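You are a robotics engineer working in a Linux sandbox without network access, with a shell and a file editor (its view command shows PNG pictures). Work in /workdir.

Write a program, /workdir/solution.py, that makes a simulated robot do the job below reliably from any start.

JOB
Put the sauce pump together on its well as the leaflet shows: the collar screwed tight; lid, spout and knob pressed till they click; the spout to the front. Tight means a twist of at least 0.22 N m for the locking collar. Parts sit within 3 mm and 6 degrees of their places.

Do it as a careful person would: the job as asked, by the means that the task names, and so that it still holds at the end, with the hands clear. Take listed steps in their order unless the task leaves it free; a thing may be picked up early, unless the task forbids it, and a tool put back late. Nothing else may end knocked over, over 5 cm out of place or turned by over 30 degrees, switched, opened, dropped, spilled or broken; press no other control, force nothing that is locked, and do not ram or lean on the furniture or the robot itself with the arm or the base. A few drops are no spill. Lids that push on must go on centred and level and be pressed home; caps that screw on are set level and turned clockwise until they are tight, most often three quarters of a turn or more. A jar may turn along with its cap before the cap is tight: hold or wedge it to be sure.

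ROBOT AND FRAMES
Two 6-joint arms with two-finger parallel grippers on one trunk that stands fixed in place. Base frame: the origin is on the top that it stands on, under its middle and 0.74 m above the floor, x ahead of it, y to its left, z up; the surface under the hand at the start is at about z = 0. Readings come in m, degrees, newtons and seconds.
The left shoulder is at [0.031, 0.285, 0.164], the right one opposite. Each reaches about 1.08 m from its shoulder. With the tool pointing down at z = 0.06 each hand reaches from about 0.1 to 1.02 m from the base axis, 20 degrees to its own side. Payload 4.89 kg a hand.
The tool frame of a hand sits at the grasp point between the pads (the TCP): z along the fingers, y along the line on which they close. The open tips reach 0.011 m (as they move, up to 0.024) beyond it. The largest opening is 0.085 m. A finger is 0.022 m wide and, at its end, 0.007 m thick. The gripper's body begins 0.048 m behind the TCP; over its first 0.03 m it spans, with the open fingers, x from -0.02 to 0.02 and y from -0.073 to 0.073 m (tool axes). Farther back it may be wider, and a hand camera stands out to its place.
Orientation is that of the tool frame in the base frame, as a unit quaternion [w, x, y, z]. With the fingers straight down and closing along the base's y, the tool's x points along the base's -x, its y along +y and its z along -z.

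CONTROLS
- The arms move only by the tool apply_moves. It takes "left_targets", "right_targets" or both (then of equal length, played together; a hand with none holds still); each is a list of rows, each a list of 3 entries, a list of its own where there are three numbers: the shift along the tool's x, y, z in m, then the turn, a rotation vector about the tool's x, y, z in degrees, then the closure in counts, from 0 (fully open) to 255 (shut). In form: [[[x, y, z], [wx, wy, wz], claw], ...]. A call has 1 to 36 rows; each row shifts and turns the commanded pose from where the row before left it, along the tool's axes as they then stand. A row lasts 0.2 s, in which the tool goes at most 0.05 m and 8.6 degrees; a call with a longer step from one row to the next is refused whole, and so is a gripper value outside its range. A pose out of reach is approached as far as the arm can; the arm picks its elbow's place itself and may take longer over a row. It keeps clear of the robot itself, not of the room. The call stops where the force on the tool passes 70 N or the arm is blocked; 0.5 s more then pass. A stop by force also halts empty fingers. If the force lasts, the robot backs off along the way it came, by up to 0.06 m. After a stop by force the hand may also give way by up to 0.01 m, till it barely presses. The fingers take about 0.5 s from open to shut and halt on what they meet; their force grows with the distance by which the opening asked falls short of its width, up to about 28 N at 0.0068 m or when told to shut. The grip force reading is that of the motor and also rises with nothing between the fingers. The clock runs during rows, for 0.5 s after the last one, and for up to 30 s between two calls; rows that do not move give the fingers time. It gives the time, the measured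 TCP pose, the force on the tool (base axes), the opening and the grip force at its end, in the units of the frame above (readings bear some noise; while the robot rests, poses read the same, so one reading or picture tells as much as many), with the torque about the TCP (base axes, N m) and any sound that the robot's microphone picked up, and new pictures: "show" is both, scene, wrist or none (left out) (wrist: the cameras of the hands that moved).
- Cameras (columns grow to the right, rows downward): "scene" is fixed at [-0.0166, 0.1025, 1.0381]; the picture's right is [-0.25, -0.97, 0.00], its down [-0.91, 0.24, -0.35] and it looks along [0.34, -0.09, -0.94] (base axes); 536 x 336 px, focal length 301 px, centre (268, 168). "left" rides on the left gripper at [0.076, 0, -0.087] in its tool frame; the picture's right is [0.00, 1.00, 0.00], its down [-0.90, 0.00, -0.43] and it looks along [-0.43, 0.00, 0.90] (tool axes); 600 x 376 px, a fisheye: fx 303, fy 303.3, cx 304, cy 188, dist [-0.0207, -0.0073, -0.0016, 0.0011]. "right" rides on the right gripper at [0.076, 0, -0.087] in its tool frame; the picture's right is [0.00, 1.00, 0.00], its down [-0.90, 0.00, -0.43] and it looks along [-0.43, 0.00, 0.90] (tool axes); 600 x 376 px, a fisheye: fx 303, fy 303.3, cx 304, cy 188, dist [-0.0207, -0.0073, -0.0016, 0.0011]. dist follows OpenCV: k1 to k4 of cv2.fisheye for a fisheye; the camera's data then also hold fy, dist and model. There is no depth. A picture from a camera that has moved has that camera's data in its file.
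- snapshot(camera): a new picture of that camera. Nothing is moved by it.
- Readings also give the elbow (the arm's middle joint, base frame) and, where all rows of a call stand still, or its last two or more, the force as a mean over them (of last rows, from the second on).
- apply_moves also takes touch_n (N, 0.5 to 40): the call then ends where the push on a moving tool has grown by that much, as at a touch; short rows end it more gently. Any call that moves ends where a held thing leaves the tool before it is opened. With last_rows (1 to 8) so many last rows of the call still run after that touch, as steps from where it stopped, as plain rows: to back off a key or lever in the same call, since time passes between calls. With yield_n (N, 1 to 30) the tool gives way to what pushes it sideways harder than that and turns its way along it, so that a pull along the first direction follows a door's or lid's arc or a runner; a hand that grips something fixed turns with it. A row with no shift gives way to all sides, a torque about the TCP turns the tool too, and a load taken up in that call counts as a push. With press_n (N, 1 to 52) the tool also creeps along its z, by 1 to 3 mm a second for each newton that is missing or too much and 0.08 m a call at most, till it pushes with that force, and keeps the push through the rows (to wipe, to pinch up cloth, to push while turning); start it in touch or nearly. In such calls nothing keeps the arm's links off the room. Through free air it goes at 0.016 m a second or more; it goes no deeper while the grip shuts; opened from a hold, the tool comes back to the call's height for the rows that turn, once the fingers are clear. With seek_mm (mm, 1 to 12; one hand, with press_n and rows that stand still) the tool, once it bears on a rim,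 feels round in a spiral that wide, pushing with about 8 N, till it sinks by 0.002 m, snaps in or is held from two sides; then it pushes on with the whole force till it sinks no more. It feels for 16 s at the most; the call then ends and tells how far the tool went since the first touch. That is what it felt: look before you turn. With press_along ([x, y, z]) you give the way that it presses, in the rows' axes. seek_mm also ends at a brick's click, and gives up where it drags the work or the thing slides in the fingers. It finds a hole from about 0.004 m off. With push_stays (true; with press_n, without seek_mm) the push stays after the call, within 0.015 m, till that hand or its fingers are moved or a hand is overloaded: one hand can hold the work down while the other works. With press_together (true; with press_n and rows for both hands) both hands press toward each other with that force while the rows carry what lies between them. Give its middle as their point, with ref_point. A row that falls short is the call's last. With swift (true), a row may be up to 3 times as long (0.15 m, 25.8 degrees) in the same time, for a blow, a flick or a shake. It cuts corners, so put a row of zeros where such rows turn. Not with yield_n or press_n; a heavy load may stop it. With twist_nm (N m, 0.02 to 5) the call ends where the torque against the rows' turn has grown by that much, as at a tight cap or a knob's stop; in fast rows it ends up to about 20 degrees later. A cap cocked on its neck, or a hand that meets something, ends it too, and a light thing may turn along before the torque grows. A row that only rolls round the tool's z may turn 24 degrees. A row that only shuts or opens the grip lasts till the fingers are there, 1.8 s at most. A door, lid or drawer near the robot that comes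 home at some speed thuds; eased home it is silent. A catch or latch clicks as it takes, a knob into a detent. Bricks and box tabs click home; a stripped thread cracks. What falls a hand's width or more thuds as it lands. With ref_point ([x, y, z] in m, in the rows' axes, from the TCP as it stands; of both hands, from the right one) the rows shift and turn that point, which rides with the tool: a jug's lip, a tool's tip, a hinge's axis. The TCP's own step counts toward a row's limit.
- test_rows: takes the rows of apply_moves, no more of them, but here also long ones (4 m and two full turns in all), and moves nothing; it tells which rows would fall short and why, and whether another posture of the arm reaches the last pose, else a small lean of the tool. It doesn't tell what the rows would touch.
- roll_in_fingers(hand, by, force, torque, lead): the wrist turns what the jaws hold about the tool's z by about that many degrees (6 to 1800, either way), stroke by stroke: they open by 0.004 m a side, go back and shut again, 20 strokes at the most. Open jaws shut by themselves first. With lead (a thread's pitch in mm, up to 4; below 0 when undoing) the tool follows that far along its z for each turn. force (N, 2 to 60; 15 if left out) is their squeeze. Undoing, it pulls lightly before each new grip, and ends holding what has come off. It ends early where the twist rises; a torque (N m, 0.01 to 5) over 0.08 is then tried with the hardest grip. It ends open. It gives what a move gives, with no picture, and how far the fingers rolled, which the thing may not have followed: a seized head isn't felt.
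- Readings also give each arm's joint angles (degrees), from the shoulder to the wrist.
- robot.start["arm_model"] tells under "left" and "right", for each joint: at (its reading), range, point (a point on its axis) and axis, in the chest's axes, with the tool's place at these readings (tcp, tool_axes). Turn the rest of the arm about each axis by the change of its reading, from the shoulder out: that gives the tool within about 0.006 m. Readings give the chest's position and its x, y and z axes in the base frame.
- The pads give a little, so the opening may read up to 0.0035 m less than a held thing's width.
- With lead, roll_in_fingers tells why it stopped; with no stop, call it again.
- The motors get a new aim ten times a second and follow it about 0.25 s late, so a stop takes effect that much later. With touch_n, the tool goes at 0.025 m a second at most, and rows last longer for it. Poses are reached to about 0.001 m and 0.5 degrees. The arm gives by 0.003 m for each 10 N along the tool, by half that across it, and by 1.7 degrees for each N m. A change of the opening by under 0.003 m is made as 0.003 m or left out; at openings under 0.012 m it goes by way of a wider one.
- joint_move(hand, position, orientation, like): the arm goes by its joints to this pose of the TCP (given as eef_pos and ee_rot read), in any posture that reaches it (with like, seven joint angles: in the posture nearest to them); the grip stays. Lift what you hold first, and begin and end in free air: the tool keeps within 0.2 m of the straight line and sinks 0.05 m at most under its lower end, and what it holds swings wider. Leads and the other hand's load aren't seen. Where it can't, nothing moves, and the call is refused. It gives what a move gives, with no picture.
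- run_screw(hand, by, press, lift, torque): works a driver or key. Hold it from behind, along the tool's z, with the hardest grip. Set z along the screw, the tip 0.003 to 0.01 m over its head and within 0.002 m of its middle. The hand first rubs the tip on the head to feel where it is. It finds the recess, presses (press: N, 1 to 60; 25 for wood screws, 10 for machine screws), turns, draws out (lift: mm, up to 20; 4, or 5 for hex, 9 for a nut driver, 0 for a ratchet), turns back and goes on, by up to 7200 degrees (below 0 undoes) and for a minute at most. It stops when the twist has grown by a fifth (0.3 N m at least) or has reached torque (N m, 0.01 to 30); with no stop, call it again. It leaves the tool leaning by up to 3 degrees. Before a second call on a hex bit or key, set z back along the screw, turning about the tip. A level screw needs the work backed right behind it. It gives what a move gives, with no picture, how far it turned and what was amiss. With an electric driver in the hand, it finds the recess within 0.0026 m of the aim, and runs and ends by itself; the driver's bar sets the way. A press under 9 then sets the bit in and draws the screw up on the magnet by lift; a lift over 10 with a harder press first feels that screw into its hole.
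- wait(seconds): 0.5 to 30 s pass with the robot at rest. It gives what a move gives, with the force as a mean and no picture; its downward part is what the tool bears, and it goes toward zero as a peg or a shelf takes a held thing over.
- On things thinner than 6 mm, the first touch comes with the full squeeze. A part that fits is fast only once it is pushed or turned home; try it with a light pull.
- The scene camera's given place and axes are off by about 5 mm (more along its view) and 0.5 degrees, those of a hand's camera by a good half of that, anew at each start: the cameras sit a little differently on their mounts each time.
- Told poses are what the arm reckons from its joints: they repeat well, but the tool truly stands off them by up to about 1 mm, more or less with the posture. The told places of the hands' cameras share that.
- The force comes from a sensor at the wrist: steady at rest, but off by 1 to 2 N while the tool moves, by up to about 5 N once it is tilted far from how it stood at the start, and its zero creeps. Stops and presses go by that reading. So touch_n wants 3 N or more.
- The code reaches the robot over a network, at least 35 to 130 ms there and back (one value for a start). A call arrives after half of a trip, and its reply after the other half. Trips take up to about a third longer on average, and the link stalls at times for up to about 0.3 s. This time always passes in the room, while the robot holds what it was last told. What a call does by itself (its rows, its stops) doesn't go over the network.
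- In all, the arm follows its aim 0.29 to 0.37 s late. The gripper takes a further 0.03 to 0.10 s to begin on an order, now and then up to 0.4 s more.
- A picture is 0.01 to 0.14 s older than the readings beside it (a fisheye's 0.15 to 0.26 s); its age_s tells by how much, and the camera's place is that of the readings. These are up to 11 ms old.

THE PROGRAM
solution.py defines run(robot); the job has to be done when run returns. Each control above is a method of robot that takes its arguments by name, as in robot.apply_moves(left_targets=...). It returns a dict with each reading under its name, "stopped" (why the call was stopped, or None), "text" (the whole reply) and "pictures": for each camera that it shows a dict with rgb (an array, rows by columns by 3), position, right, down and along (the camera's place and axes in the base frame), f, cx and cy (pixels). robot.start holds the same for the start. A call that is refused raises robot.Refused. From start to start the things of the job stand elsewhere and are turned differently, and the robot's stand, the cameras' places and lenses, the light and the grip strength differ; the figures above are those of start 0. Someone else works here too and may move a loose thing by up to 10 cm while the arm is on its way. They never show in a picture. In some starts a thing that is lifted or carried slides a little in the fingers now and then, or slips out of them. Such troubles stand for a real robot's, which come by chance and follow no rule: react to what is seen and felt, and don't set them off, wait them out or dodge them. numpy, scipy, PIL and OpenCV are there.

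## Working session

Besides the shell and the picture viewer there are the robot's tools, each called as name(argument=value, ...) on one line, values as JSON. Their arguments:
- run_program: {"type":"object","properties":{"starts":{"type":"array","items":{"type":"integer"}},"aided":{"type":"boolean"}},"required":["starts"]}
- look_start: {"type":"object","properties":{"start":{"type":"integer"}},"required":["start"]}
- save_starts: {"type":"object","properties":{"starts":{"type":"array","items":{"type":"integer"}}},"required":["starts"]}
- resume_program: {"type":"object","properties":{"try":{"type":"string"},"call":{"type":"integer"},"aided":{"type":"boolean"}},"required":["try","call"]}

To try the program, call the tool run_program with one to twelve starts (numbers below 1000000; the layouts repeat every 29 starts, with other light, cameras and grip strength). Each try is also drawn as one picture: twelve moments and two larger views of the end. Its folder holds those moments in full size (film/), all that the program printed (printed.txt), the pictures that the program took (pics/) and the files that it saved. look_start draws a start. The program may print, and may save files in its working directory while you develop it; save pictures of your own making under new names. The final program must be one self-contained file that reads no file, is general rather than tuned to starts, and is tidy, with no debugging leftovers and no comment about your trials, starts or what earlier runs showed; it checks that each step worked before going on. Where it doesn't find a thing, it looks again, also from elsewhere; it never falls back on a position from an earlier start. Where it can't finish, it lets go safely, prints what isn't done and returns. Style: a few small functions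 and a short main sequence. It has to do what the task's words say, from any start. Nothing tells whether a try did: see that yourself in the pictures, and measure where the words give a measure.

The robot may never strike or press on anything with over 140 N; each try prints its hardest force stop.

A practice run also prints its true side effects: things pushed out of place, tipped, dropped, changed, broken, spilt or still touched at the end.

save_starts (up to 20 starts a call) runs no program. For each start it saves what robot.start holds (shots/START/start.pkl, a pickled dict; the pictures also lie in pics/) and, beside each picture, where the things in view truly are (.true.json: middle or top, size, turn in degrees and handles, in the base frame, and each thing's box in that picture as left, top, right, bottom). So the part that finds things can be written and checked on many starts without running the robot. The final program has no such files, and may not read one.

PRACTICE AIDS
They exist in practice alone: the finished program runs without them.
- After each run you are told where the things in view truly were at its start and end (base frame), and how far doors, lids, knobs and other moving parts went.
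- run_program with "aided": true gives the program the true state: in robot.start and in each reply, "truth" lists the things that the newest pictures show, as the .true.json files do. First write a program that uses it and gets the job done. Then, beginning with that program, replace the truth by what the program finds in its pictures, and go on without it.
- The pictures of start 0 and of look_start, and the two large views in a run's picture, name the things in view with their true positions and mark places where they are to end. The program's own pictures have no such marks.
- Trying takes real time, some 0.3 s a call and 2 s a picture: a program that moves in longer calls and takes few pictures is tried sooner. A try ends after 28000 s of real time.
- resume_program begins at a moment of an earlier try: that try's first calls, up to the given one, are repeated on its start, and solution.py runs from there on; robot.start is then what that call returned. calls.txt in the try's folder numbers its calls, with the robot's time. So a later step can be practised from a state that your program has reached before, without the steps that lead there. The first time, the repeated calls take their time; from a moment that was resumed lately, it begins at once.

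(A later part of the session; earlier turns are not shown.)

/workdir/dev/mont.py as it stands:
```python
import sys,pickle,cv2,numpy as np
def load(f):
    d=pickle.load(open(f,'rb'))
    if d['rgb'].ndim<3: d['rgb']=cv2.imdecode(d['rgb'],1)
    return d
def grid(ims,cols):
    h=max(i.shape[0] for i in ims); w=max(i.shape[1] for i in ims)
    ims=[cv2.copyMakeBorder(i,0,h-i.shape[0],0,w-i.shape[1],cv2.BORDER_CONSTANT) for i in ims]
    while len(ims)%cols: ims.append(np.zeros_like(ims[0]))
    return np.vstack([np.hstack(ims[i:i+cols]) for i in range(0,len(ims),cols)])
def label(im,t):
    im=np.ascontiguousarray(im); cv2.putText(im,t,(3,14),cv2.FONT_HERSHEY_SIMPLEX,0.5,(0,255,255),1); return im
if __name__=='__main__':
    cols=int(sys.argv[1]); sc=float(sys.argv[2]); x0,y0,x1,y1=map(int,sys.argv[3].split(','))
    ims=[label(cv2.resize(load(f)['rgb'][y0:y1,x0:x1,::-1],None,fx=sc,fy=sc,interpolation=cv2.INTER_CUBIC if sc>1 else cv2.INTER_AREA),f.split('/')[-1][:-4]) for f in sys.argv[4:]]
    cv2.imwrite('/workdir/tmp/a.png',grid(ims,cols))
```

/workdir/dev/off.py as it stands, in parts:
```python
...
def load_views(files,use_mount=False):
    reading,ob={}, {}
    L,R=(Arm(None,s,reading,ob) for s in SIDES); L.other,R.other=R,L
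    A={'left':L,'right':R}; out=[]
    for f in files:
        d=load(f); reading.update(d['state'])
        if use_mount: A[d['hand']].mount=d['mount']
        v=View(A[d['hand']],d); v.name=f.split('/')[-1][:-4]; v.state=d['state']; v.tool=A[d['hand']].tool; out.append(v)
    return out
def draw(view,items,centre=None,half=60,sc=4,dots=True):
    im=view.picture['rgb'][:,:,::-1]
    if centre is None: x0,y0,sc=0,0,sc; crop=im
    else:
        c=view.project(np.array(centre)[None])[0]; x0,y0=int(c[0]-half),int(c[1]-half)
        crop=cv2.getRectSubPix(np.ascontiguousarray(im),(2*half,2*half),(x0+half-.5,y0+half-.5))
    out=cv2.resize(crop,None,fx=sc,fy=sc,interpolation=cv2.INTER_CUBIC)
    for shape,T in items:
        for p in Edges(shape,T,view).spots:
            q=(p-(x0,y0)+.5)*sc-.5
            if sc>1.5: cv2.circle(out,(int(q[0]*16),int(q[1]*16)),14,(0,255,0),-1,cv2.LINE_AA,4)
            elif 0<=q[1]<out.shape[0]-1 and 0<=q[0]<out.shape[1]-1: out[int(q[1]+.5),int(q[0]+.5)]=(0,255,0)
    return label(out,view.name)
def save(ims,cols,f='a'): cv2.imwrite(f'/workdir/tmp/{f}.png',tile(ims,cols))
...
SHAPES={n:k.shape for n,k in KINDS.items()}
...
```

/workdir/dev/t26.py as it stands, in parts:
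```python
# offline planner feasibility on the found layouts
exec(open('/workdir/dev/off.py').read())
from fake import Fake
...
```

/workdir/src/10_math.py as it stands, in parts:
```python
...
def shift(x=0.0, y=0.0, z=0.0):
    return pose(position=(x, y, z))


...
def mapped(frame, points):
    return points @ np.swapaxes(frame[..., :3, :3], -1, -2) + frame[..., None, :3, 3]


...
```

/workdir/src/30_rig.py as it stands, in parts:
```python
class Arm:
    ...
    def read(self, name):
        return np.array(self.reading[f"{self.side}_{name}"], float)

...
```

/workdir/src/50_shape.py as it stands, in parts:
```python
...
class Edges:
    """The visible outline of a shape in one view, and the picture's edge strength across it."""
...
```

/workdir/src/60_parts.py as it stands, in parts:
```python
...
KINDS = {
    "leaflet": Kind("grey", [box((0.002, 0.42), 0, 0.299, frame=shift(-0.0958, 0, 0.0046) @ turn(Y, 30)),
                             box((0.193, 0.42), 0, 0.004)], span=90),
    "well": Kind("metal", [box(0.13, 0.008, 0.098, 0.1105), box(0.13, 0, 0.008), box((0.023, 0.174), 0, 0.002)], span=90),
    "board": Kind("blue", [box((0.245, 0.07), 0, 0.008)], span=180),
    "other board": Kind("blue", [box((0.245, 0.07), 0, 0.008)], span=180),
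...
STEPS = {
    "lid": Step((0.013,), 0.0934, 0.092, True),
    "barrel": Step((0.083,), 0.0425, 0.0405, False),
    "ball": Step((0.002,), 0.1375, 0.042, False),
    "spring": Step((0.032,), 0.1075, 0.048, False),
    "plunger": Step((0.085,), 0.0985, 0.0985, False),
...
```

```bash
cd /workdir; sed -n '/STATE survey/,$p' runs/027_start0/log.txt | grep -v "  view" | cut -c1-210 | head -120
```

```text
  168 STATE survey call 34
  168 [(array([ 0.0036,  0.0022, -0.0028]), array([ 0.0003,  0.    , -0.0002])), (array([-0.0013,  0.0021,  0.0005]), array([-0.0003, -0.    , -0.0002]))] [308.3   0.1   0. ] t0.0 y-0
  168 > fit_part lid
  168 > locate see_lid
  191   #35 l {'left_': 19} c 0 tcp [ 370.8 -158.8  124. ] F [0.2 0.1 0.1] Tz -0.01 o 85.0 q6 -129.9 | 
  198   #37 l {'left_': 17} c 0 tcp [ 393.3 -132.5  122.5] F [-0.6 -0.7  0.6] Tz 0.05 o 85.0 q6 -47.3 | 
  200 search lid 2 0.7 [ 393.7 -157.4   16.4] t0.1 y53 TRUE [ 394. -158.   17.] t0 y53.0 foot 0.0
  201 plan lid ('left', 'hand tilt', 0, 'held', '[-5.   0.  35.1] t180.0 y30', 0.016)
  205   #39 l {'left_': 7} c 0 tcp [ 395.  -152.4   90.5] F [ 0.4 -0.1 -0.2] Tz 0.01 o 85.0 q6 -49.1 | 
  207 still_there True TRUE [ 394. -158.   17.] t0 y53.0 foot 0.0
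  208   #41 l {'left_': 3} c 75 tcp [ 395.  -152.3   90.5] F [ 0.8 -0.2  0.1] Tz 0.01 o 60.3 q6 -49.6 | 
  209   #42 l {'left_': 3} c 75 tcp [ 393.8 -153.1   90.5] F [ 1.  -0.4  0.5] Tz 0.0 o 60.3 q6 -49.1 | 
  213   #43 l {'left_': 14, 'touch': 6} c 75 tcp [ 394.3 -151.8   34.5] F [ 0.7 -0.1  0.4] Tz 0.01 o 60.3 q6 -49.1 | 
  216   #44 l {'left_': 3} c 255 tcp [ 394.3 -151.7   34.8] F [ 1.  -0.5  0.5] Tz 0.01 o 42.3 q6 -49.1 | 
  220   #45 l {'left_': 8} c 255 tcp [ 394.8 -151.5   90.2] F [ 0.6 -0.2 -1.7] Tz -0.02 o 42.3 q6 -49.1 | 
  226   #46 l {'left_': 13} c 255 tcp [306.3   4.2 147.1] F [ 0.2  0.1 -1.4] Tz 0.01 o 42.3 q6 -17.3 | 
  226 > measure_held held_lid
  237   #48 r {'right': 23} c 0 tcp [343.3 -64.4 203.8] F [ 1.9 -1.6  0.9] Tz 0.06 o 85.0 q6 -117.6 | 
  240 best_fit 2 [308.5  -0.  111.9] t0.3 y89 -> [308.7  -1.1 111.7] t0.9 y89 0.52 ['TRUE [309.  -1. 129.] t1 y89.0 foot 0.112']
  245   #50 r {'right': 10} c 0 tcp [ 393.6 -191.8  366.3] F [0.  0.2 0.6] Tz 0.0 o 85.0 q6 -117.6 | 
  247   #51 l {'left_': 3} c 255 tcp [305.7   5.7 147.3] F [ 0.4 -0.1 -1. ] Tz -0.01 o 42.3 q6 -16.9 | 
  249   #52 l {'left_': 3} c 255 tcp [304.5   5.8 147.7] F [ 0.8 -0.2 -0.6] Tz -0.01 o 42.3 q6 -16.6 | 
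  251   #53 l {'left_': 7, 'touch': 6} c 255 tcp [305.2   5.5 128.1] F [ 0.  -0.5  0. ] Tz 0.01 o 42.3 q6 -16.7 | 
  251 lower True -0.7
  253   #54 l {'left_': 3} c 255 tcp [305.2   5.4 127.9] F [ 0.4 -0.3  3. ] Tz 0.0 o 42.3 q6 -16.7 | 
  256   #55 l {'left_': 3} c 255 tcp [305.3   5.3 127.8] F [-0.8  0.4  8.4] Tz 0.01 o 42.3 q6 -16.7 | 
  259   #56 l {'left_': 3} c 255 tcp [305.3   5.1 127.8] F [-1.2  1.3 11. ] Tz 0.01 o 42.3 q6 -16.7 | 
  261   #57 l {'left_': 3} c 255 tcp [305.4   5.3 127.7] F [-2.5 -0.4 12.9] Tz -0.01 o 42.3 q6 -16.8 | 
  263   #58 l {'left_': 3} c 255 tcp [305.1   5.3 126.1] F [-4.   3.3 15.8] Tz 0.04 o 42.3 q6 -16.6 | heard: snap
  265   #59 l {'left_': 3} c 87 tcp [305.1   5.3 126.1] F [ 0.8 -0.4  0.7] Tz 0.02 o 56.0 q6 -16.6 | 
  267   #60 l {'left_': 8} c 87 tcp [304.3   5.7 199.9] F [ 0.6 -0.4  0.1] Tz -0.02 o 56.0 q6 -16.6 | 
  269   #61 l {'left_': 3} c 0 tcp [304.3   5.7 199.8] F [ 0.5 -0.4  0.2] Tz -0.02 o 85.0 q6 -16.6 | 
  269 > inspect on_lid
  272   #62 r {'right': 8} c 0 tcp [352.6 -44.9 228.9] F [ 1.2 -0.9  1.3] Tz 0.01 o 85.0 q6 -123.7 | 
  278   #64 l {'left_': 10} c 0 tcp [264.7  44.5 228.8] F [-0.8  0.1  0.9] Tz 0.06 o 85.0 q6 -2.4 | 
  280 best_fit 2 [308.3  -0.4  92. ] t0.3 y90 -> [307.6  -0.1  91.1] t0.3 y89 0.52 ['TRUE [308.   0. 109.] t0 y90.0 foot 0.092']
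  280 STATE lid call 65
  280 > fit_part barrel
  280 > locate see_barrel
  284   #66 l {'left_': 11} c 0 tcp [388.3 281.7 144.6] F [ 1.  -0.6  0. ] Tz 0.0 o 85.0 q6 -44.0 | 
  292   #68 l {'left_': 21} c 0 tcp [358.3 285.8 146.1] F [ 0.6 -0.4  2. ] Tz 0.04 o 85.0 q6 58.5 | 
  294 search barrel 2 0.51 [370.5 298.9  47.6] t0.1 y-1 TRUE [370. 299.  48.] t0 y31.0 foot 0.0
  295 plan barrel ('right', 'hand tilt', 0, 'held', '[  5.   -0.  105.5] t180.0 y-0', 0.016)
  299   #70 l {'left_': 18} c 0 tcp [216.2 238.1 584.4] F [0.4 0.  0.4] Tz -0.01 o 85.0 q6 59.2 | 
  304   #71 r {'right': 14} c 0 tcp [365.7 299.4 161.5] F [ 0.5 -0.4  0.1] Tz 0.02 o 85.0 q6 -122.3 | 
  305 still_there True TRUE [370. 299.  48.] t0 y31.0 foot 0.0
  307   #73 r {'right': 3} c 82 tcp [365.7 299.4 161.5] F [ 0.5 -0.2  0.3] Tz 0.02 o 58.0 q6 -122.3 | 
  308   #74 r {'right': 3} c 82 tcp [365.6 299.3 160.6] F [0.7 0.2 0.6] Tz 0.02 o 58.0 q6 -122.4 | 
  312   #75 r {'right': 14, 'touch': 6} c 82 tcp [365.7 299.5 105. ] F [0.  0.3 0.4] Tz 0.02 o 58.0 q6 -122.6 | 
  314   #76 r {'right': 3} c 255 tcp [365.6 299.2 105.3] F [-0.1  0.   0.2] Tz 0.02 o 40.9 q6 -122.6 | 
  319   #77 r {'right': 8} c 255 tcp [365.5 298.7 160.6] F [-0.2 -0.2 -1.2] Tz -0.01 o 40.9 q6 -122.6 | 
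  325   #78 r {'right': 13} c 255 tcp [303.    1.6 243. ] F [ 0.4  0.4 -1.3] Tz 0.01 o 40.9 q6 -120.3 | 
  325 > measure_held held_barrel
  348   #80 l {'left_': 36} c 0 tcp [389.4  47.6 237.4] F [ 0.2  1.4 -2.5] Tz 0.15 o 85.0 q6 -143.5 | 
  350 best_fit 2 [308.5   0.1 137.5] t0.3 y-16 -> [308.    0.2 138.4] t0.3 y-16 0.51 ['TRUE [308.   0. 185.] t0 y16.0 foot 0.137']
  356   #82 l {'left_': 11} c 0 tcp [393.  191.7 367.2] F [0.7 0.3 0.2] Tz -0.01 o 85.0 q6 -143.2 | 
  359   #83 r {'right': 3} c 255 tcp [303.1   1.5 242.5] F [-0.1  1.  -0.8] Tz 0.01 o 40.9 q6 -120.9 | 
  362   #84 r {'right': 3} c 255 tcp [304.4   2.1 242.6] F [ 0.5  0.4 -1.1] Tz 0.0 o 40.9 q6 -120.6 | 
  374   #85 r {'right': 27, 'touch': 6} c 255 tcp [303.8   1.6 147.2] F [0.4 0.2 1.7] Tz 0.01 o 40.9 q6 -120.6 | stopped in row 27 (right hand): the force on the tool changed by as much as was asked; the comman
  374 lower True 0.5
  375   #86 r {'right': 3} c 94 tcp [303.7   1.6 147.2] F [0.3 0.4 1.2] Tz 0.02 o 53.9 q6 -120.6 | 
  378   #87 r {'right': 8} c 94 tcp [304.    1.7 227.3] F [0.9 0.1 0.2] Tz -0.01 o 53.9 q6 -120.6 | 
  379   #88 r {'right': 3} c 0 tcp [304.    1.7 227.3] F [ 1.  -0.1  0.4] Tz -0.01 o 85.0 q6 -120.6 | 
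  379 > inspect on_barrel
  382   #89 r {'right': 11} c 0 tcp [342.1 -33.6 228.5] F [ 1.2 -0.7  1.1] Tz -0.01 o 85.0 q6 -121.6 | 
  388   #91 l {'left_': 20} c 0 tcp [308.2  48.1 229.6] F [-1.5  0.  -0.1] Tz 0.15 o 85.0 q6 -67.6 | 
  390 best_fit 2 [308.4   0.1  40.5] t0.1 y-15 -> [307.3   0.5  39.5] t0.5 y-15 0.32 ['TRUE [308.   0.  88.] t0 y15.0 foot 0.04']
  390 STATE barrel call 92
  390 > fit_part ball
  390 > locate see_ball
  398   #93 r {'right': 36} c 0 tcp [ 295.7 -130.6   79.6] F [0.1 0.2 1.1] Tz 0.02 o 85.0 q6 59.2 | 
  404   #95 r {'right': 24} c 0 tcp [ 268.6 -116.2   86.5] F [0.4 0.4 0.2] Tz 0.01 o 85.0 q6 -52.5 | 
  406 search ball 2 0.62 [ 269.  -114.     7.5] t0.0 y-0 TRUE [ 269. -114.    8.] t0 y93.0 foot 0.0
  406 plan ball ('right', 'hand tilt', 15, 'held', '[ 8.3  0.  27.2] t165.0 y-90', 0.016)
  408   #97 r {'right': 6} c 0 tcp [ 268.8 -112.4   82.4] F [ 0.2 -0.1  0.6] Tz 0.0 o 85.0 q6 -64.1 | 
  410 still_there True TRUE [ 269. -114.    8.] t0 y93.0 foot 0.0
  411   #99 r {'right': 3} c 159 tcp [ 268.8 -112.4   82.4] F [ 0.5 -0.2  0.6] Tz 0.01 o 31.9 q6 -64.1 | 
  412   #100 r {'right': 3} c 159 tcp [ 268.3 -113.6   83.5] F [0.4 0.1 0.5] Tz 0.02 o 31.9 q6 -63.7 | 
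  415   #101 r {'right': 14, 'touch': 6} c 159 tcp [ 270.1 -112.4   27.7] F [0.5 0.2 0.7] Tz 0.02 o 31.9 q6 -63.6 | 
  418   #102 r {'right': 3} c 255 tcp [ 270.1 -112.4   27.7] F [0.5 0.1 0.3] Tz 0.02 o 15.9 q6 -64.2 | 
  420   #103 r {'right': 8} c 255 tcp [ 269.9 -112.5   82.7] F [0.1 0.1 0.2] Tz 0.0 o 15.9 q6 -64.2 | 
  424   #104 l {'left_': 9} c 0 tcp [393.5 191.5 366.5] F [ 1.4 -0.4 -0.1] Tz 0.0 o 85.0 q6 -67.3 | 
  427   #105 r {'right': 9} c 255 tcp [308.3   1.  177.7] F [ 0.7 -0.2  0.2] Tz 0.03 o 15.9 q6 -67.4 | 
  427 > measure_held held_ball
  434   #107 l {'left_': 12} c 0 tcp [308.2  60.1 231. ] F [-2.5  1.  -1.1] Tz 0.29 o 85.0 q6 -74.5 | 
  436 best_fit 2 [308.8   0.1 149.2] t0.5 y14 -> [308.1  -0.1 149.4] t0.4 y14 0.37 ['TRUE [309.   0. 158.] t3 y108.0 foot 0.149']
  438   #109 r {'right': 3} c 255 tcp [308.5   1.1 176.5] F [ 0.5 -0.1  0.7] Tz 0.02 o 15.9 q6 -67.8 | 
  440   #110 r {'right': 3} c 255 tcp [308.5   1.1 176.6] F [ 0.6 -0.2  0.6] Tz 0.02 o 15.9 q6 -67.8 | 
  444   #111 r {'right': 5, 'touch': 6} c 255 tcp [308.7   1.7 165.6] F [1.3 0.2 0.7] Tz 0.06 o 15.9 q6 -68.0 | 
  444 lower True -0.0
  447   #112 r {'right': 3} c 171 tcp [308.7   1.7 165.6] F [0.8 0.  1.1] Tz 0.04 o 28.1 q6 -68.0 | heard: thud
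  450   #113 r {'right': 8} c 171 tcp [314.3 -18.5 242.1] F [0.1 0.2 0. ] Tz -0.01 o 28.1 q6 -70.7 | 
  451   #114 r {'right': 3} c 0 tcp [314.3 -18.5 242. ] F [0.3 0.1 0.1] Tz -0.01 o 85.0 q6 -70.7 | 
  451 STATE ball call 114
  451 > fit_part spring
  451 > locate see_spring
  461   #115 l {'left_': 36} c 0 tcp [396.  100.  107.4] F [1.1 0.  0.5] Tz 0.02 o 85.0 q6 26.8 | 
  462   #116 l {'left_': 1} c 0 tcp [396.  100.  107.4] F [0.9 0.1 0.4] Tz 0.01 o 85.0 q6 26.8 | 
  475   #118 l {'left_': 34} c 0 tcp [373.5 106.2 111.1] F [ 0.1  0.3 -1.1] Tz 0.04 o 85.0 q6 -121.9 | 
  477 search spring 2 0.62 [366.4 100.4  23.8] t0.1 y-1 TRUE [366. 100.  25.] t0 y-179.0 foot 0.0
  478 plan spring ('left', 'hand tilt', 0, 'held', '[-5.   0.  56.3] t180.0 y60', 0.016)
  482   #120 l {'left_': 9} c 0 tcp [368.8 105.2 110.6] F [ 0.9 -0.9  0.8] Tz 0.02 o 85.0 q6 -92.6 | 
  484 still_there True TRUE [366. 100.  25.] t0 y-179.0 foot 0.0
  486   #122 l {'left_': 3} c 141 tcp [368.8 105.2 110.5] F [ 0.9 -1.1  0.6] Tz 0.02 o 37.7 q6 -92.6 | 
  487   #123 l {'left_': 3} c 141 tcp [368.9 105.3 109.2] F [ 0.6 -0.7  0.7] Tz 0.01 o 37.7 q6 -92.6 | 
  492   #124 l {'left_': 13, 'touch': 6} c 141 tcp [369.1 104.9  55.6] F [ 0.6  0.  -0.6] Tz 0.01 o 37.7 q6 -92.6 | 
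  496   #125 l {'left_': 3} c 255 tcp [369.1 104.9  55.7] F [ 0.7 -0.2  0.7] Tz 0.01 o 22.3 q6 -92.3 | 
  501   #126 l {'left_': 8} c 255 tcp [368.9 105.  110.5] F [ 0.4 -0.5 -0.3] Tz -0.02 o 22.3 q6 -92.3 | 
  508   #127 r {'right': 11} c 0 tcp [ 138.9 -220.4  356.3] F [0.7 0.2 0.7] Tz -0.01 o 85.0 q6 -71.0 | 
  513   #128 l {'left_': 9} c 255 tcp [312.7   4.1 205.4] F [-0.3 -0.3 -0.3] Tz 0.02 o 22.3 q6 -92.6 | 
  513 > measure_held held_spring
  521   #130 r {'right': 11} c 0 tcp [308.8 -73.6 239.7] F [ 0.6 -0.1  0.8] Tz 0.03 o 85.0 q6 -78.0 | 
  523 best_fit 2 [309.1   0.5 149.2] t0.1 y-15 -> [307.7   0.6 149. ] t3.5 y-16 0.42 ['TRUE [309.   0. 175.] t0 y166.0 foot 0.15']
  528   #132 r {'right': 11} c 0 tcp [ 187.2 -247.5  355.6] F [0.6 0.  0.5] Tz 0.01 o 85.0 q6 -78.1 | 
  530   #133 l {'left_': 3} c 255 tcp [310.7   1.3 205.1] F [0.8 0.3 0.6] Tz 0.01 o 22.3 q6 -90.6 | 
  532   #134 l {'left_': 3} c 255 tcp [310.    2.6 205.9] F [1.  0.  0.4] Tz 0.01 o 22.3 q6 -90.1 | 
  537   #135 l {'left_': 13, 'touch': 6} c 255 tcp [309.9   2.6 162.5] F [0.3 0.2 0.1] Tz 0.01 o 22.3 q6 -90.1 | 
  537 lower True -1.6
  538   #136 l {'left_': 3} c 153 tcp [309.9   2.6 162.5] F [0.8 0.  0.2] Tz 0.02 o 33.6 q6 -90.1 | 
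  541   #137 l {'left_': 8} c 153 tcp [305.4   0.6 242.5] F [ 0.7 -0.9  0.4] Tz 0.01 o 33.6 q6 -89.6 | 
```

```bash
cd /workdir && for s in 4 1; do grep -v "  view\|  #" runs/027_start$s/log.txt | cut -c1-230 | head -62; echo; done
```

```text
   42 found 6 {'leaflet': 0.57, 'well': 0.69, 'board': 0.79, 'other board': 0.75, 'lid': 0.65, 'knob': 0.65, 'ring': 0.58, 'collar': 0.58, 'barrel': 0.59, 'spout': 0.48, 'plunger': 0.56, 'spring': 0.46, 'ball': 0.25}
  158 found 18 {'leaflet': 0.6, 'well': 0.77, 'board': 0.84, 'other board': 0.82, 'lid': 0.75, 'knob': 0.79, 'ring': 0.77, 'collar': 0.65, 'barrel': 0.61, 'spout': 0.59, 'plunger': 0.55, 'spring': 0.56, 'ball': 0.59}
  158 STATE survey call 35
  158 [(array([-0.0006, -0.0006,  0.0001]), array([ 0.    ,  0.0002, -0.0009])), (array([ 0.0032,  0.0005, -0.003 ]), array([-0.    , -0.0002, -0.0004]))] [308.5 -49.6   0. ] t0.0 y0
  158 > move_aside aside_ball
  158 > locate see_ball
  191 search ball 2 0.56 [317.4 -43.4  15.8] t0.0 y-0 TRUE [318. -43.  16.] t0 y9.0 foot 0.008
  193 plan ball ('left', 'hand tilt', 3, 'held', '[ 6.4  0.2 27.9] t177.3 y45', 0.008)
  211 still_there True TRUE [318. -43.  16.] t0 y9.0 foot 0.008
  233 > measure_held held_ball
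  244 best_fit 2 [439.5 399.5  37.1] t0.3 y60 -> [439.2 400.4  37.4] t9.4 y60 0.39 ['TRUE [439. 399.  46.] t2 y70.0 foot 0.037']
  246 > measure_held held_ball
  253 best_fit 2 [440.8 399.3  40.1] t0.2 y60 -> [440.7 398.3  40.4] t9.9 y60 0.45 ['TRUE [440. 400.  49.] t10 y70.0 foot 0.039']
  260 > measure_held held_ball
  269 best_fit 2 [440.1 400.6  40.2] t0.2 y60 -> [440.3 399.4  39.8] t9.7 y59 0.42 ['TRUE [440. 401.  48.] t2 y70.0 foot 0.04']
  282 lower True -0.6
  288 > fit_part lid
  288 > locate see_lid
  304 search lid 2 0.74 [ 439.  -270.8   15.9] t0.1 y-1 TRUE [ 439. -271.   17.] t0 y-91.0 foot 0.0
  305 plan lid ('right', 'hand tilt', 0, 'held', '[-5.  -0.  35.1] t180.0 y-30', 0.016)
  312 still_there False TRUE [ 436. -366.   17.] t0 y-90.0 foot 0.0
  312 TROUBLE fit_part the lid has moved
  312 > fit_part lid
  312 > locate see_lid
  326 search lid 2 0.26 [ 436.1 -322.6   15.5] t0.0 y0 TRUE [ 436. -366.   17.] t0 y-90.0 foot 0.0
  335 search lid 3 0.74 [ 436.2 -366.2   15.7] t0.2 y0 TRUE [ 436. -366.   17.] t0 y-90.0 foot 0.0
  351 search lid 2 0.73 [ 436.1 -366.2   16.1] t0.1 y0 TRUE [ 436. -366.   17.] t0 y-90.0 foot 0.0
  351 plan lid ('right', 'hand tilt', 0, 'held', '[-5.  -0.  35.1] t180.0 y-60', 0.016)
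  357 still_there True TRUE [ 436. -366.   17.] t0 y-90.0 foot 0.0
  377 > measure_held held_lid
  388 best_fit 2 [308.6 -49.8 113.3] t0.1 y0 -> [308.9 -49.  113.6] t0.2 y-0 0.53 ['TRUE [309. -50. 131.] t0 y-90.0 foot 0.114']
  400 lower True -0.5
  414 > inspect on_lid
  425 best_fit 2 [307.9 -49.2  92. ] t0.1 y-0 -> [308.3 -50.1  90.6] t0.3 y0 0.51 ['TRUE [308. -50. 109.] t0 y-90.0 foot 0.092']
  425 STATE lid call 111
  425 > fit_part barrel
  425 > locate see_barrel
  440 search barrel 2 0.57 [345.7 282.2  46.6] t0.1 y-1 TRUE [345. 282.  48.] t0 y33.0 foot 0.0
  440 plan barrel ('left', 'hand tilt', 0, 'held', '[ -5.   -0.  105.5] t180.0 y30', 0.016)
  446 still_there True TRUE [345. 282.  48.] t0 y33.0 foot 0.0
  471 > measure_held held_barrel
  481 best_fit 2 [308.3 -48.6 137.8] t0.3 y-45 -> [308.6 -48.1 139.2] t0.9 y-45 0.58 ['TRUE [309. -49. 186.] t1 y-11.0 foot 0.138']
  506 lower True 0.3
  513 > inspect on_barrel
  527 best_fit 2 [309.5 -50.2  40.5] t0.3 y-44 -> [307.4 -49.9  39.1] t0.6 y-45 0.35 ['TRUE [308. -50.  88.] t0 y-12.0 foot 0.04']
  527 STATE barrel call 138
  527 > fit_part ball
  527 > locate see_ball
  542 search ball 2 0.58 [440.1 398.7   7.1] t0.0 y-0 TRUE [440. 399.   8.] t14 y69.0 foot -0.002
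  542 plan ball ('left', 'hand tilt', 0, 'held', '[-5.   0.  26.5] t180.0 y-150', 0.016)
  545 still_there True TRUE [440. 399.   8.] t14 y69.0 foot -0.002
  564 > measure_held held_ball
  575 best_fit 2 [308.6 -49.3 147.8] t0.1 y-60 -> [308.2 -48.9 148.5] t9.7 y-60 0.49 ['TRUE [309. -50. 157.] t10 y10.0 foot 0.147']
  578 > measure_held held_ball
  583 best_fit 2 [308.7 -49.8 147.9] t0.1 y-60 -> [307.9 -49.2 147.7] t9.8 y-60 0.55 ['TRUE [308. -50. 156.] t13 y11.0 foot 0.146']
  585 > measure_held held_ball
  590 best_fit 2 [308.4 -49.2 148.7] t0.2 y-60 -> [307.4 -48.5 148.7] t9.9 y-60 0.57 ['TRUE [308. -49. 157.] t20 y13.0 foot 0.146']
  597 lower True 2.2
  603 STATE ball call 168
  603 > fit_part spring
  603 > locate see_spring
  614 search spring 2 0.58 [107.  -26.9  23.3] t0.0 y-0 TRUE [107. -27.  25.] t0 y-179.0 foot 0.0

   37 found 6 {'leaflet': 0.38, 'well': 0.53, 'board': 0.75, 'other board': 0.69, 'lid': 0.59, 'knob': 0.61, 'ring': 0.67, 'collar': 0.54, 'barrel': 0.45, 'spout': 0.43, 'plunger': 0.26, 'spring': 0.33, 'ball': 0.41}
  145 found 18 {'leaflet': 0.61, 'well': 0.77, 'board': 0.85, 'other board': 0.8, 'lid': 0.71, 'knob': 0.75, 'ring': 0.75, 'collar': 0.69, 'barrel': 0.61, 'spout': 0.52, 'plunger': 0.57, 'spring': 0.45, 'ball': 0.48}
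  145 STATE survey call 34
  145 [(array([0.0012, 0.0004, 0.0042]), array([ 0.0001, -0.0001, -0.0004])), (array([-0.0007,  0.0031,  0.0011]), array([-0.0001,  0.0001,  0.0001]))] [308.6 149.7   0. ] t0.0 y-0
  145 > fit_part lid
  145 > locate see_lid
  176 search lid 2 0.7 [ 428.3 -124.5   16.3] t0.1 y9 TRUE [ 429. -124.   17.] t0 y-81.0 foot 0.0
  177 plan lid ('right', 'hand tilt', 0, 'held', '[-5.  -0.  35.1] t180.0 y75', 0.016)
  183 still_there True TRUE [ 429. -124.   17.] t0 y-81.0 foot 0.0
  203 > measure_held held_lid
  216 best_fit 2 [308.6 149.8 112.4] t0.2 y-0 -> [308.5 148.  112.6] t0.3 y-0 0.57 ['TRUE [308. 148. 130.] t1 y-90.0 foot 0.112']
  228 lower True -0.3
  247 > inspect on_lid
  260 best_fit 2 [308.3 149.   92. ] t0.2 y-0 -> [308.1 149.1  91. ] t0.4 y-0 0.46 ['TRUE [308. 150. 109.] t0 y-90.0 foot 0.092']
  260 STATE lid call 66
  260 > fit_part barrel
  260 > locate see_barrel
  273 search barrel 2 0.55 [328.1 408.2  47.5] t0.2 y-1 TRUE [328. 409.  48.] t0 y-9.0 foot 0.0
  274 plan barrel ('left', 'hand tilt', 0, 'held', '[ -5.    0.  105.5] t180.0 y-120', 0.016)
  278 still_there True TRUE [328. 409.  48.] t0 y-9.0 foot 0.0
  302 > measure_held held_barrel
  314 best_fit 2 [307.7 150.  137.6] t0.3 y-60 -> [307.8 149.5 138.1] t0.2 y-60 0.45 ['TRUE [308. 150. 185.] t0 y-69.0 foot 0.137']
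  336 lower True -1.1
  343 > inspect on_barrel
  358 best_fit 2 [307.8 148.7  40.5] t0.4 y-60 -> [308.3 149.9  39.7] t0.3 y-60 0.33 ['TRUE [308. 150.  88.] t0 y-69.0 foot 0.04']
  358 STATE barrel call 93
  358 > fit_part ball
  358 > locate see_ball
  374 search ball 2 0.55 [177.5  79.3   7.6] t0.0 y-0 TRUE [177.  80.   8.] t0 y-1.0 foot 0.0
  374 plan ball ('left', 'hand tilt', 0, 'held', '[-5.  -0.  26.5] t180.0 y-105', 0.016)
  378 still_there True TRUE [177.  80.   8.] t0 y-1.0 foot 0.0
  396 > measure_held held_ball
  407 best_fit 2 [309.  150.  148.7] t0.3 y30 -> [309.3 151.7 145.8] t0.4 y29 0.47 ['TRUE [309. 150. 156.] t2 y30.0 foot 0.148']
  412 lower True -0.8
  418 STATE ball call 115
  418 > fit_part spring
  418 > locate see_spring
  433 search spring 2 0.38 [283.6 433.1  10.4] t90.0 y8 TRUE [284. 433.  11.] t90 y-84.0 foot -0.004
  434 plan spring ('left', 'hand tilt', 28, 'held', '[-40.   -1.7  15.2] t78.8 y-112', 0.008)
  447 still_there True TRUE [284. 433.  11.] t90 y-84.0 foot -0.004
  475 > measure_held held_spring
  487 best_fit 2 [309.8 150.2 148.6] t0.2 y-90 -> [308.5 151.2 146.5] t3.4 y-90 0.43 ['TRUE [308. 151. 173.] t179 y-29.0 foot 0.148']
  501 lower True -1.4
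  509 STATE spring call 136
  509 > fit_part plunger
  509 > locate see_plunger
  529 search plunger 2 0.71 [221.1 485.9  60.4] t0.1 y-1 TRUE [220. 486.  61.] t0 y-88.0 foot 0.008
  529 plan plunger ('left', 'hand tilt', 15, 'held', '[ 20.2   0.  110. ] t165.0 y16', 0.016)
  532 still_there True TRUE [220. 486.  61.] t0 y-88.0 foot 0.008
  553 > measure_held held_plunger
  565 best_fit 2 [307.3 149.7 147.8] t0.1 y-90 -> [307.5 149.3 148.1] t0.6 y-91 0.46 ['TRUE [307. 150. 201.] t0 y-178.0 foot 0.148']
  578 lower True -0.4
  583 > inspect on_plunger
  596 best_fit 2 [307.9 149.6  98.5] t0.2 y-91 -> [306.9 150.   95.9] t0.6 y-90 0.43 ['TRUE [308. 150. 151.] t0 y-178.0 foot 0.098']
  596 TROUBLE fit_part the plunger does not sit in its place
  596 > fit_part plunger
  596 > locate see_plunger
  610 search plunger 2 0.06 [318.6 176.8  60.5] t0.0 y-0 TRUE [308. 150. 151.] t0 y-178.0 foot 0.098
  621 search plunger 3 0.12 [ 54.  144.6  52.6] t0.0 y-1 TRUE [308. 150. 151.] t0 y-178.0 foot 0.098
  635 search plunger 5 0.12 [ 62.3 347.7   9.9] t93.3 y-6 TRUE [308. 150. 151.] t0 y-178.0 foot 0.098
  661 search plunger 8 0.16 [ 116.7 -455.1   51.2] t7.0 y-1 TRUE [308. 150. 151.] t0 y-178.0 foot 0.098
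  691 search plunger 12 0.22 [125.5 420.4  52.6] t0.0 y-0 TRUE [308. 150. 151.] t0 y-178.0 foot 0.098
```

```bash
cd /workdir && python3 - <<'EOF'
p='/workdir/dev/off.py'; s=open(p).read()
s=s.replace("        if use_mount: A[d['hand']].mount=d['mount']\n","        if use_mount: A[d['hand']].mount=d['mount']; A[d['hand']].offset=d.get('offset',np.eye(4))\n")
s=s.replace("v.state=d['state'];","v.state=d['state']; v.d=d;")
s=s.replace("def draw(view,items,centre=None,half=60,sc=4,dots=True):","def draw(view,items,centre=None,half=60,sc=4,screens=()):").replace("for p in Edges(shape,T,view).spots:","for p in Edges(shape,T,view,screens).spots:")
open(p,'w').write(s)
EOF
cat > dev/t27.py <<'EOF'
# overlay of true seats in the inspect views
exec(open('/workdir/dev/off.py').read())
ims=[]
for d,names in (('runs/027_start1',('barrel','plunger')),('runs/027_start0',('plunger','collar'))):
  for n in names:
    V=load_views(sorted(glob.glob(f'{d}/v*_on_{n}.pkl')),True)
    for v in V[:2]:
        P=v.d['places']; W=P['well']; T=shift(*W[:2,3].round(3),.125 if n=='collar' else STEPS[n].seat)
        top=mapped(T,KINDS[n].points)[:,2].max()
        sc=[(SHAPES[o],P[o]) for o in ['well']+v.d['fitted'] if o!=n]
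        ims.append(draw(v,[(SHAPES[n],T)],(T[0,3],T[1,3],top-(.025 if n=='plunger' else .008)),70,3,sc))
save(ims,4)
EOF
python3 dev/t27.py; grep -h "best_fit\|TROU" runs/027_start0/log.txt runs/027_start4/log.txt | cut -c1-200 | grep "151\.\]\|13[67]\.\]\|2[0-9][0-9]\.\]"
```

```text
  600 best_fit 2 [309.1   0.8 147.9] t0.3 y-30 -> [309.4   0.1 147.3] t0.7 y-30 0.44 ['TRUE [309.   0. 200.] t0 y-87.0 foot 0.147']
  623 best_fit 2 [307.5   0.6  98.5] t0.3 y-30 -> [306.6   0.   96.1] t1.0 y-30 0.46 ['TRUE [308.   0. 151.] t0 y-87.0 foot 0.098']
  677 best_fit 2 [308.5  -0.6 215.3] t0.3 y15 -> [308.1  -0.3 214.7] t1.2 y15 0.56 ['TRUE [308.   0. 227.] t1 y-153.0 foot 0.214']
  710 best_fit 2 [307.3  -0.1 125.3] t0.3 y15 -> [307.7  -0.4 123.1] t1.3 y14 0.55 ['TRUE [308.   0. 136.] t0 y-152.0 foot 0.124']
  752 best_fit 2 [308.9 -49.3 148.4] t0.2 y-45 -> [310.5 -49.5 148.5] t1.4 y-45 0.41 ['TRUE [309. -50. 201.] t0 y-128.0 foot 0.149']
  792 best_fit 2 [308.7 -49.8  98.5] t0.1 y-45 -> [309.1 -49.4  96.1] t0.7 y-45 0.47 ['TRUE [308. -50. 151.] t0 y-129.0 foot 0.098']
  845 best_fit 2 [308.7 -49.8 215. ] t0.3 y-15 -> [308.4 -49.8 215.3] t1.7 y-15 0.57 ['TRUE [308. -50. 227.] t1 y-79.0 foot 0.214']
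  874 best_fit 2 [309.  -49.4 125. ] t0.1 y-15 -> [307.8 -50.2 122.7] t1.4 y-15 0.54 ['TRUE [308. -50. 137.] t0 y-78.0 foot 0.124']
```

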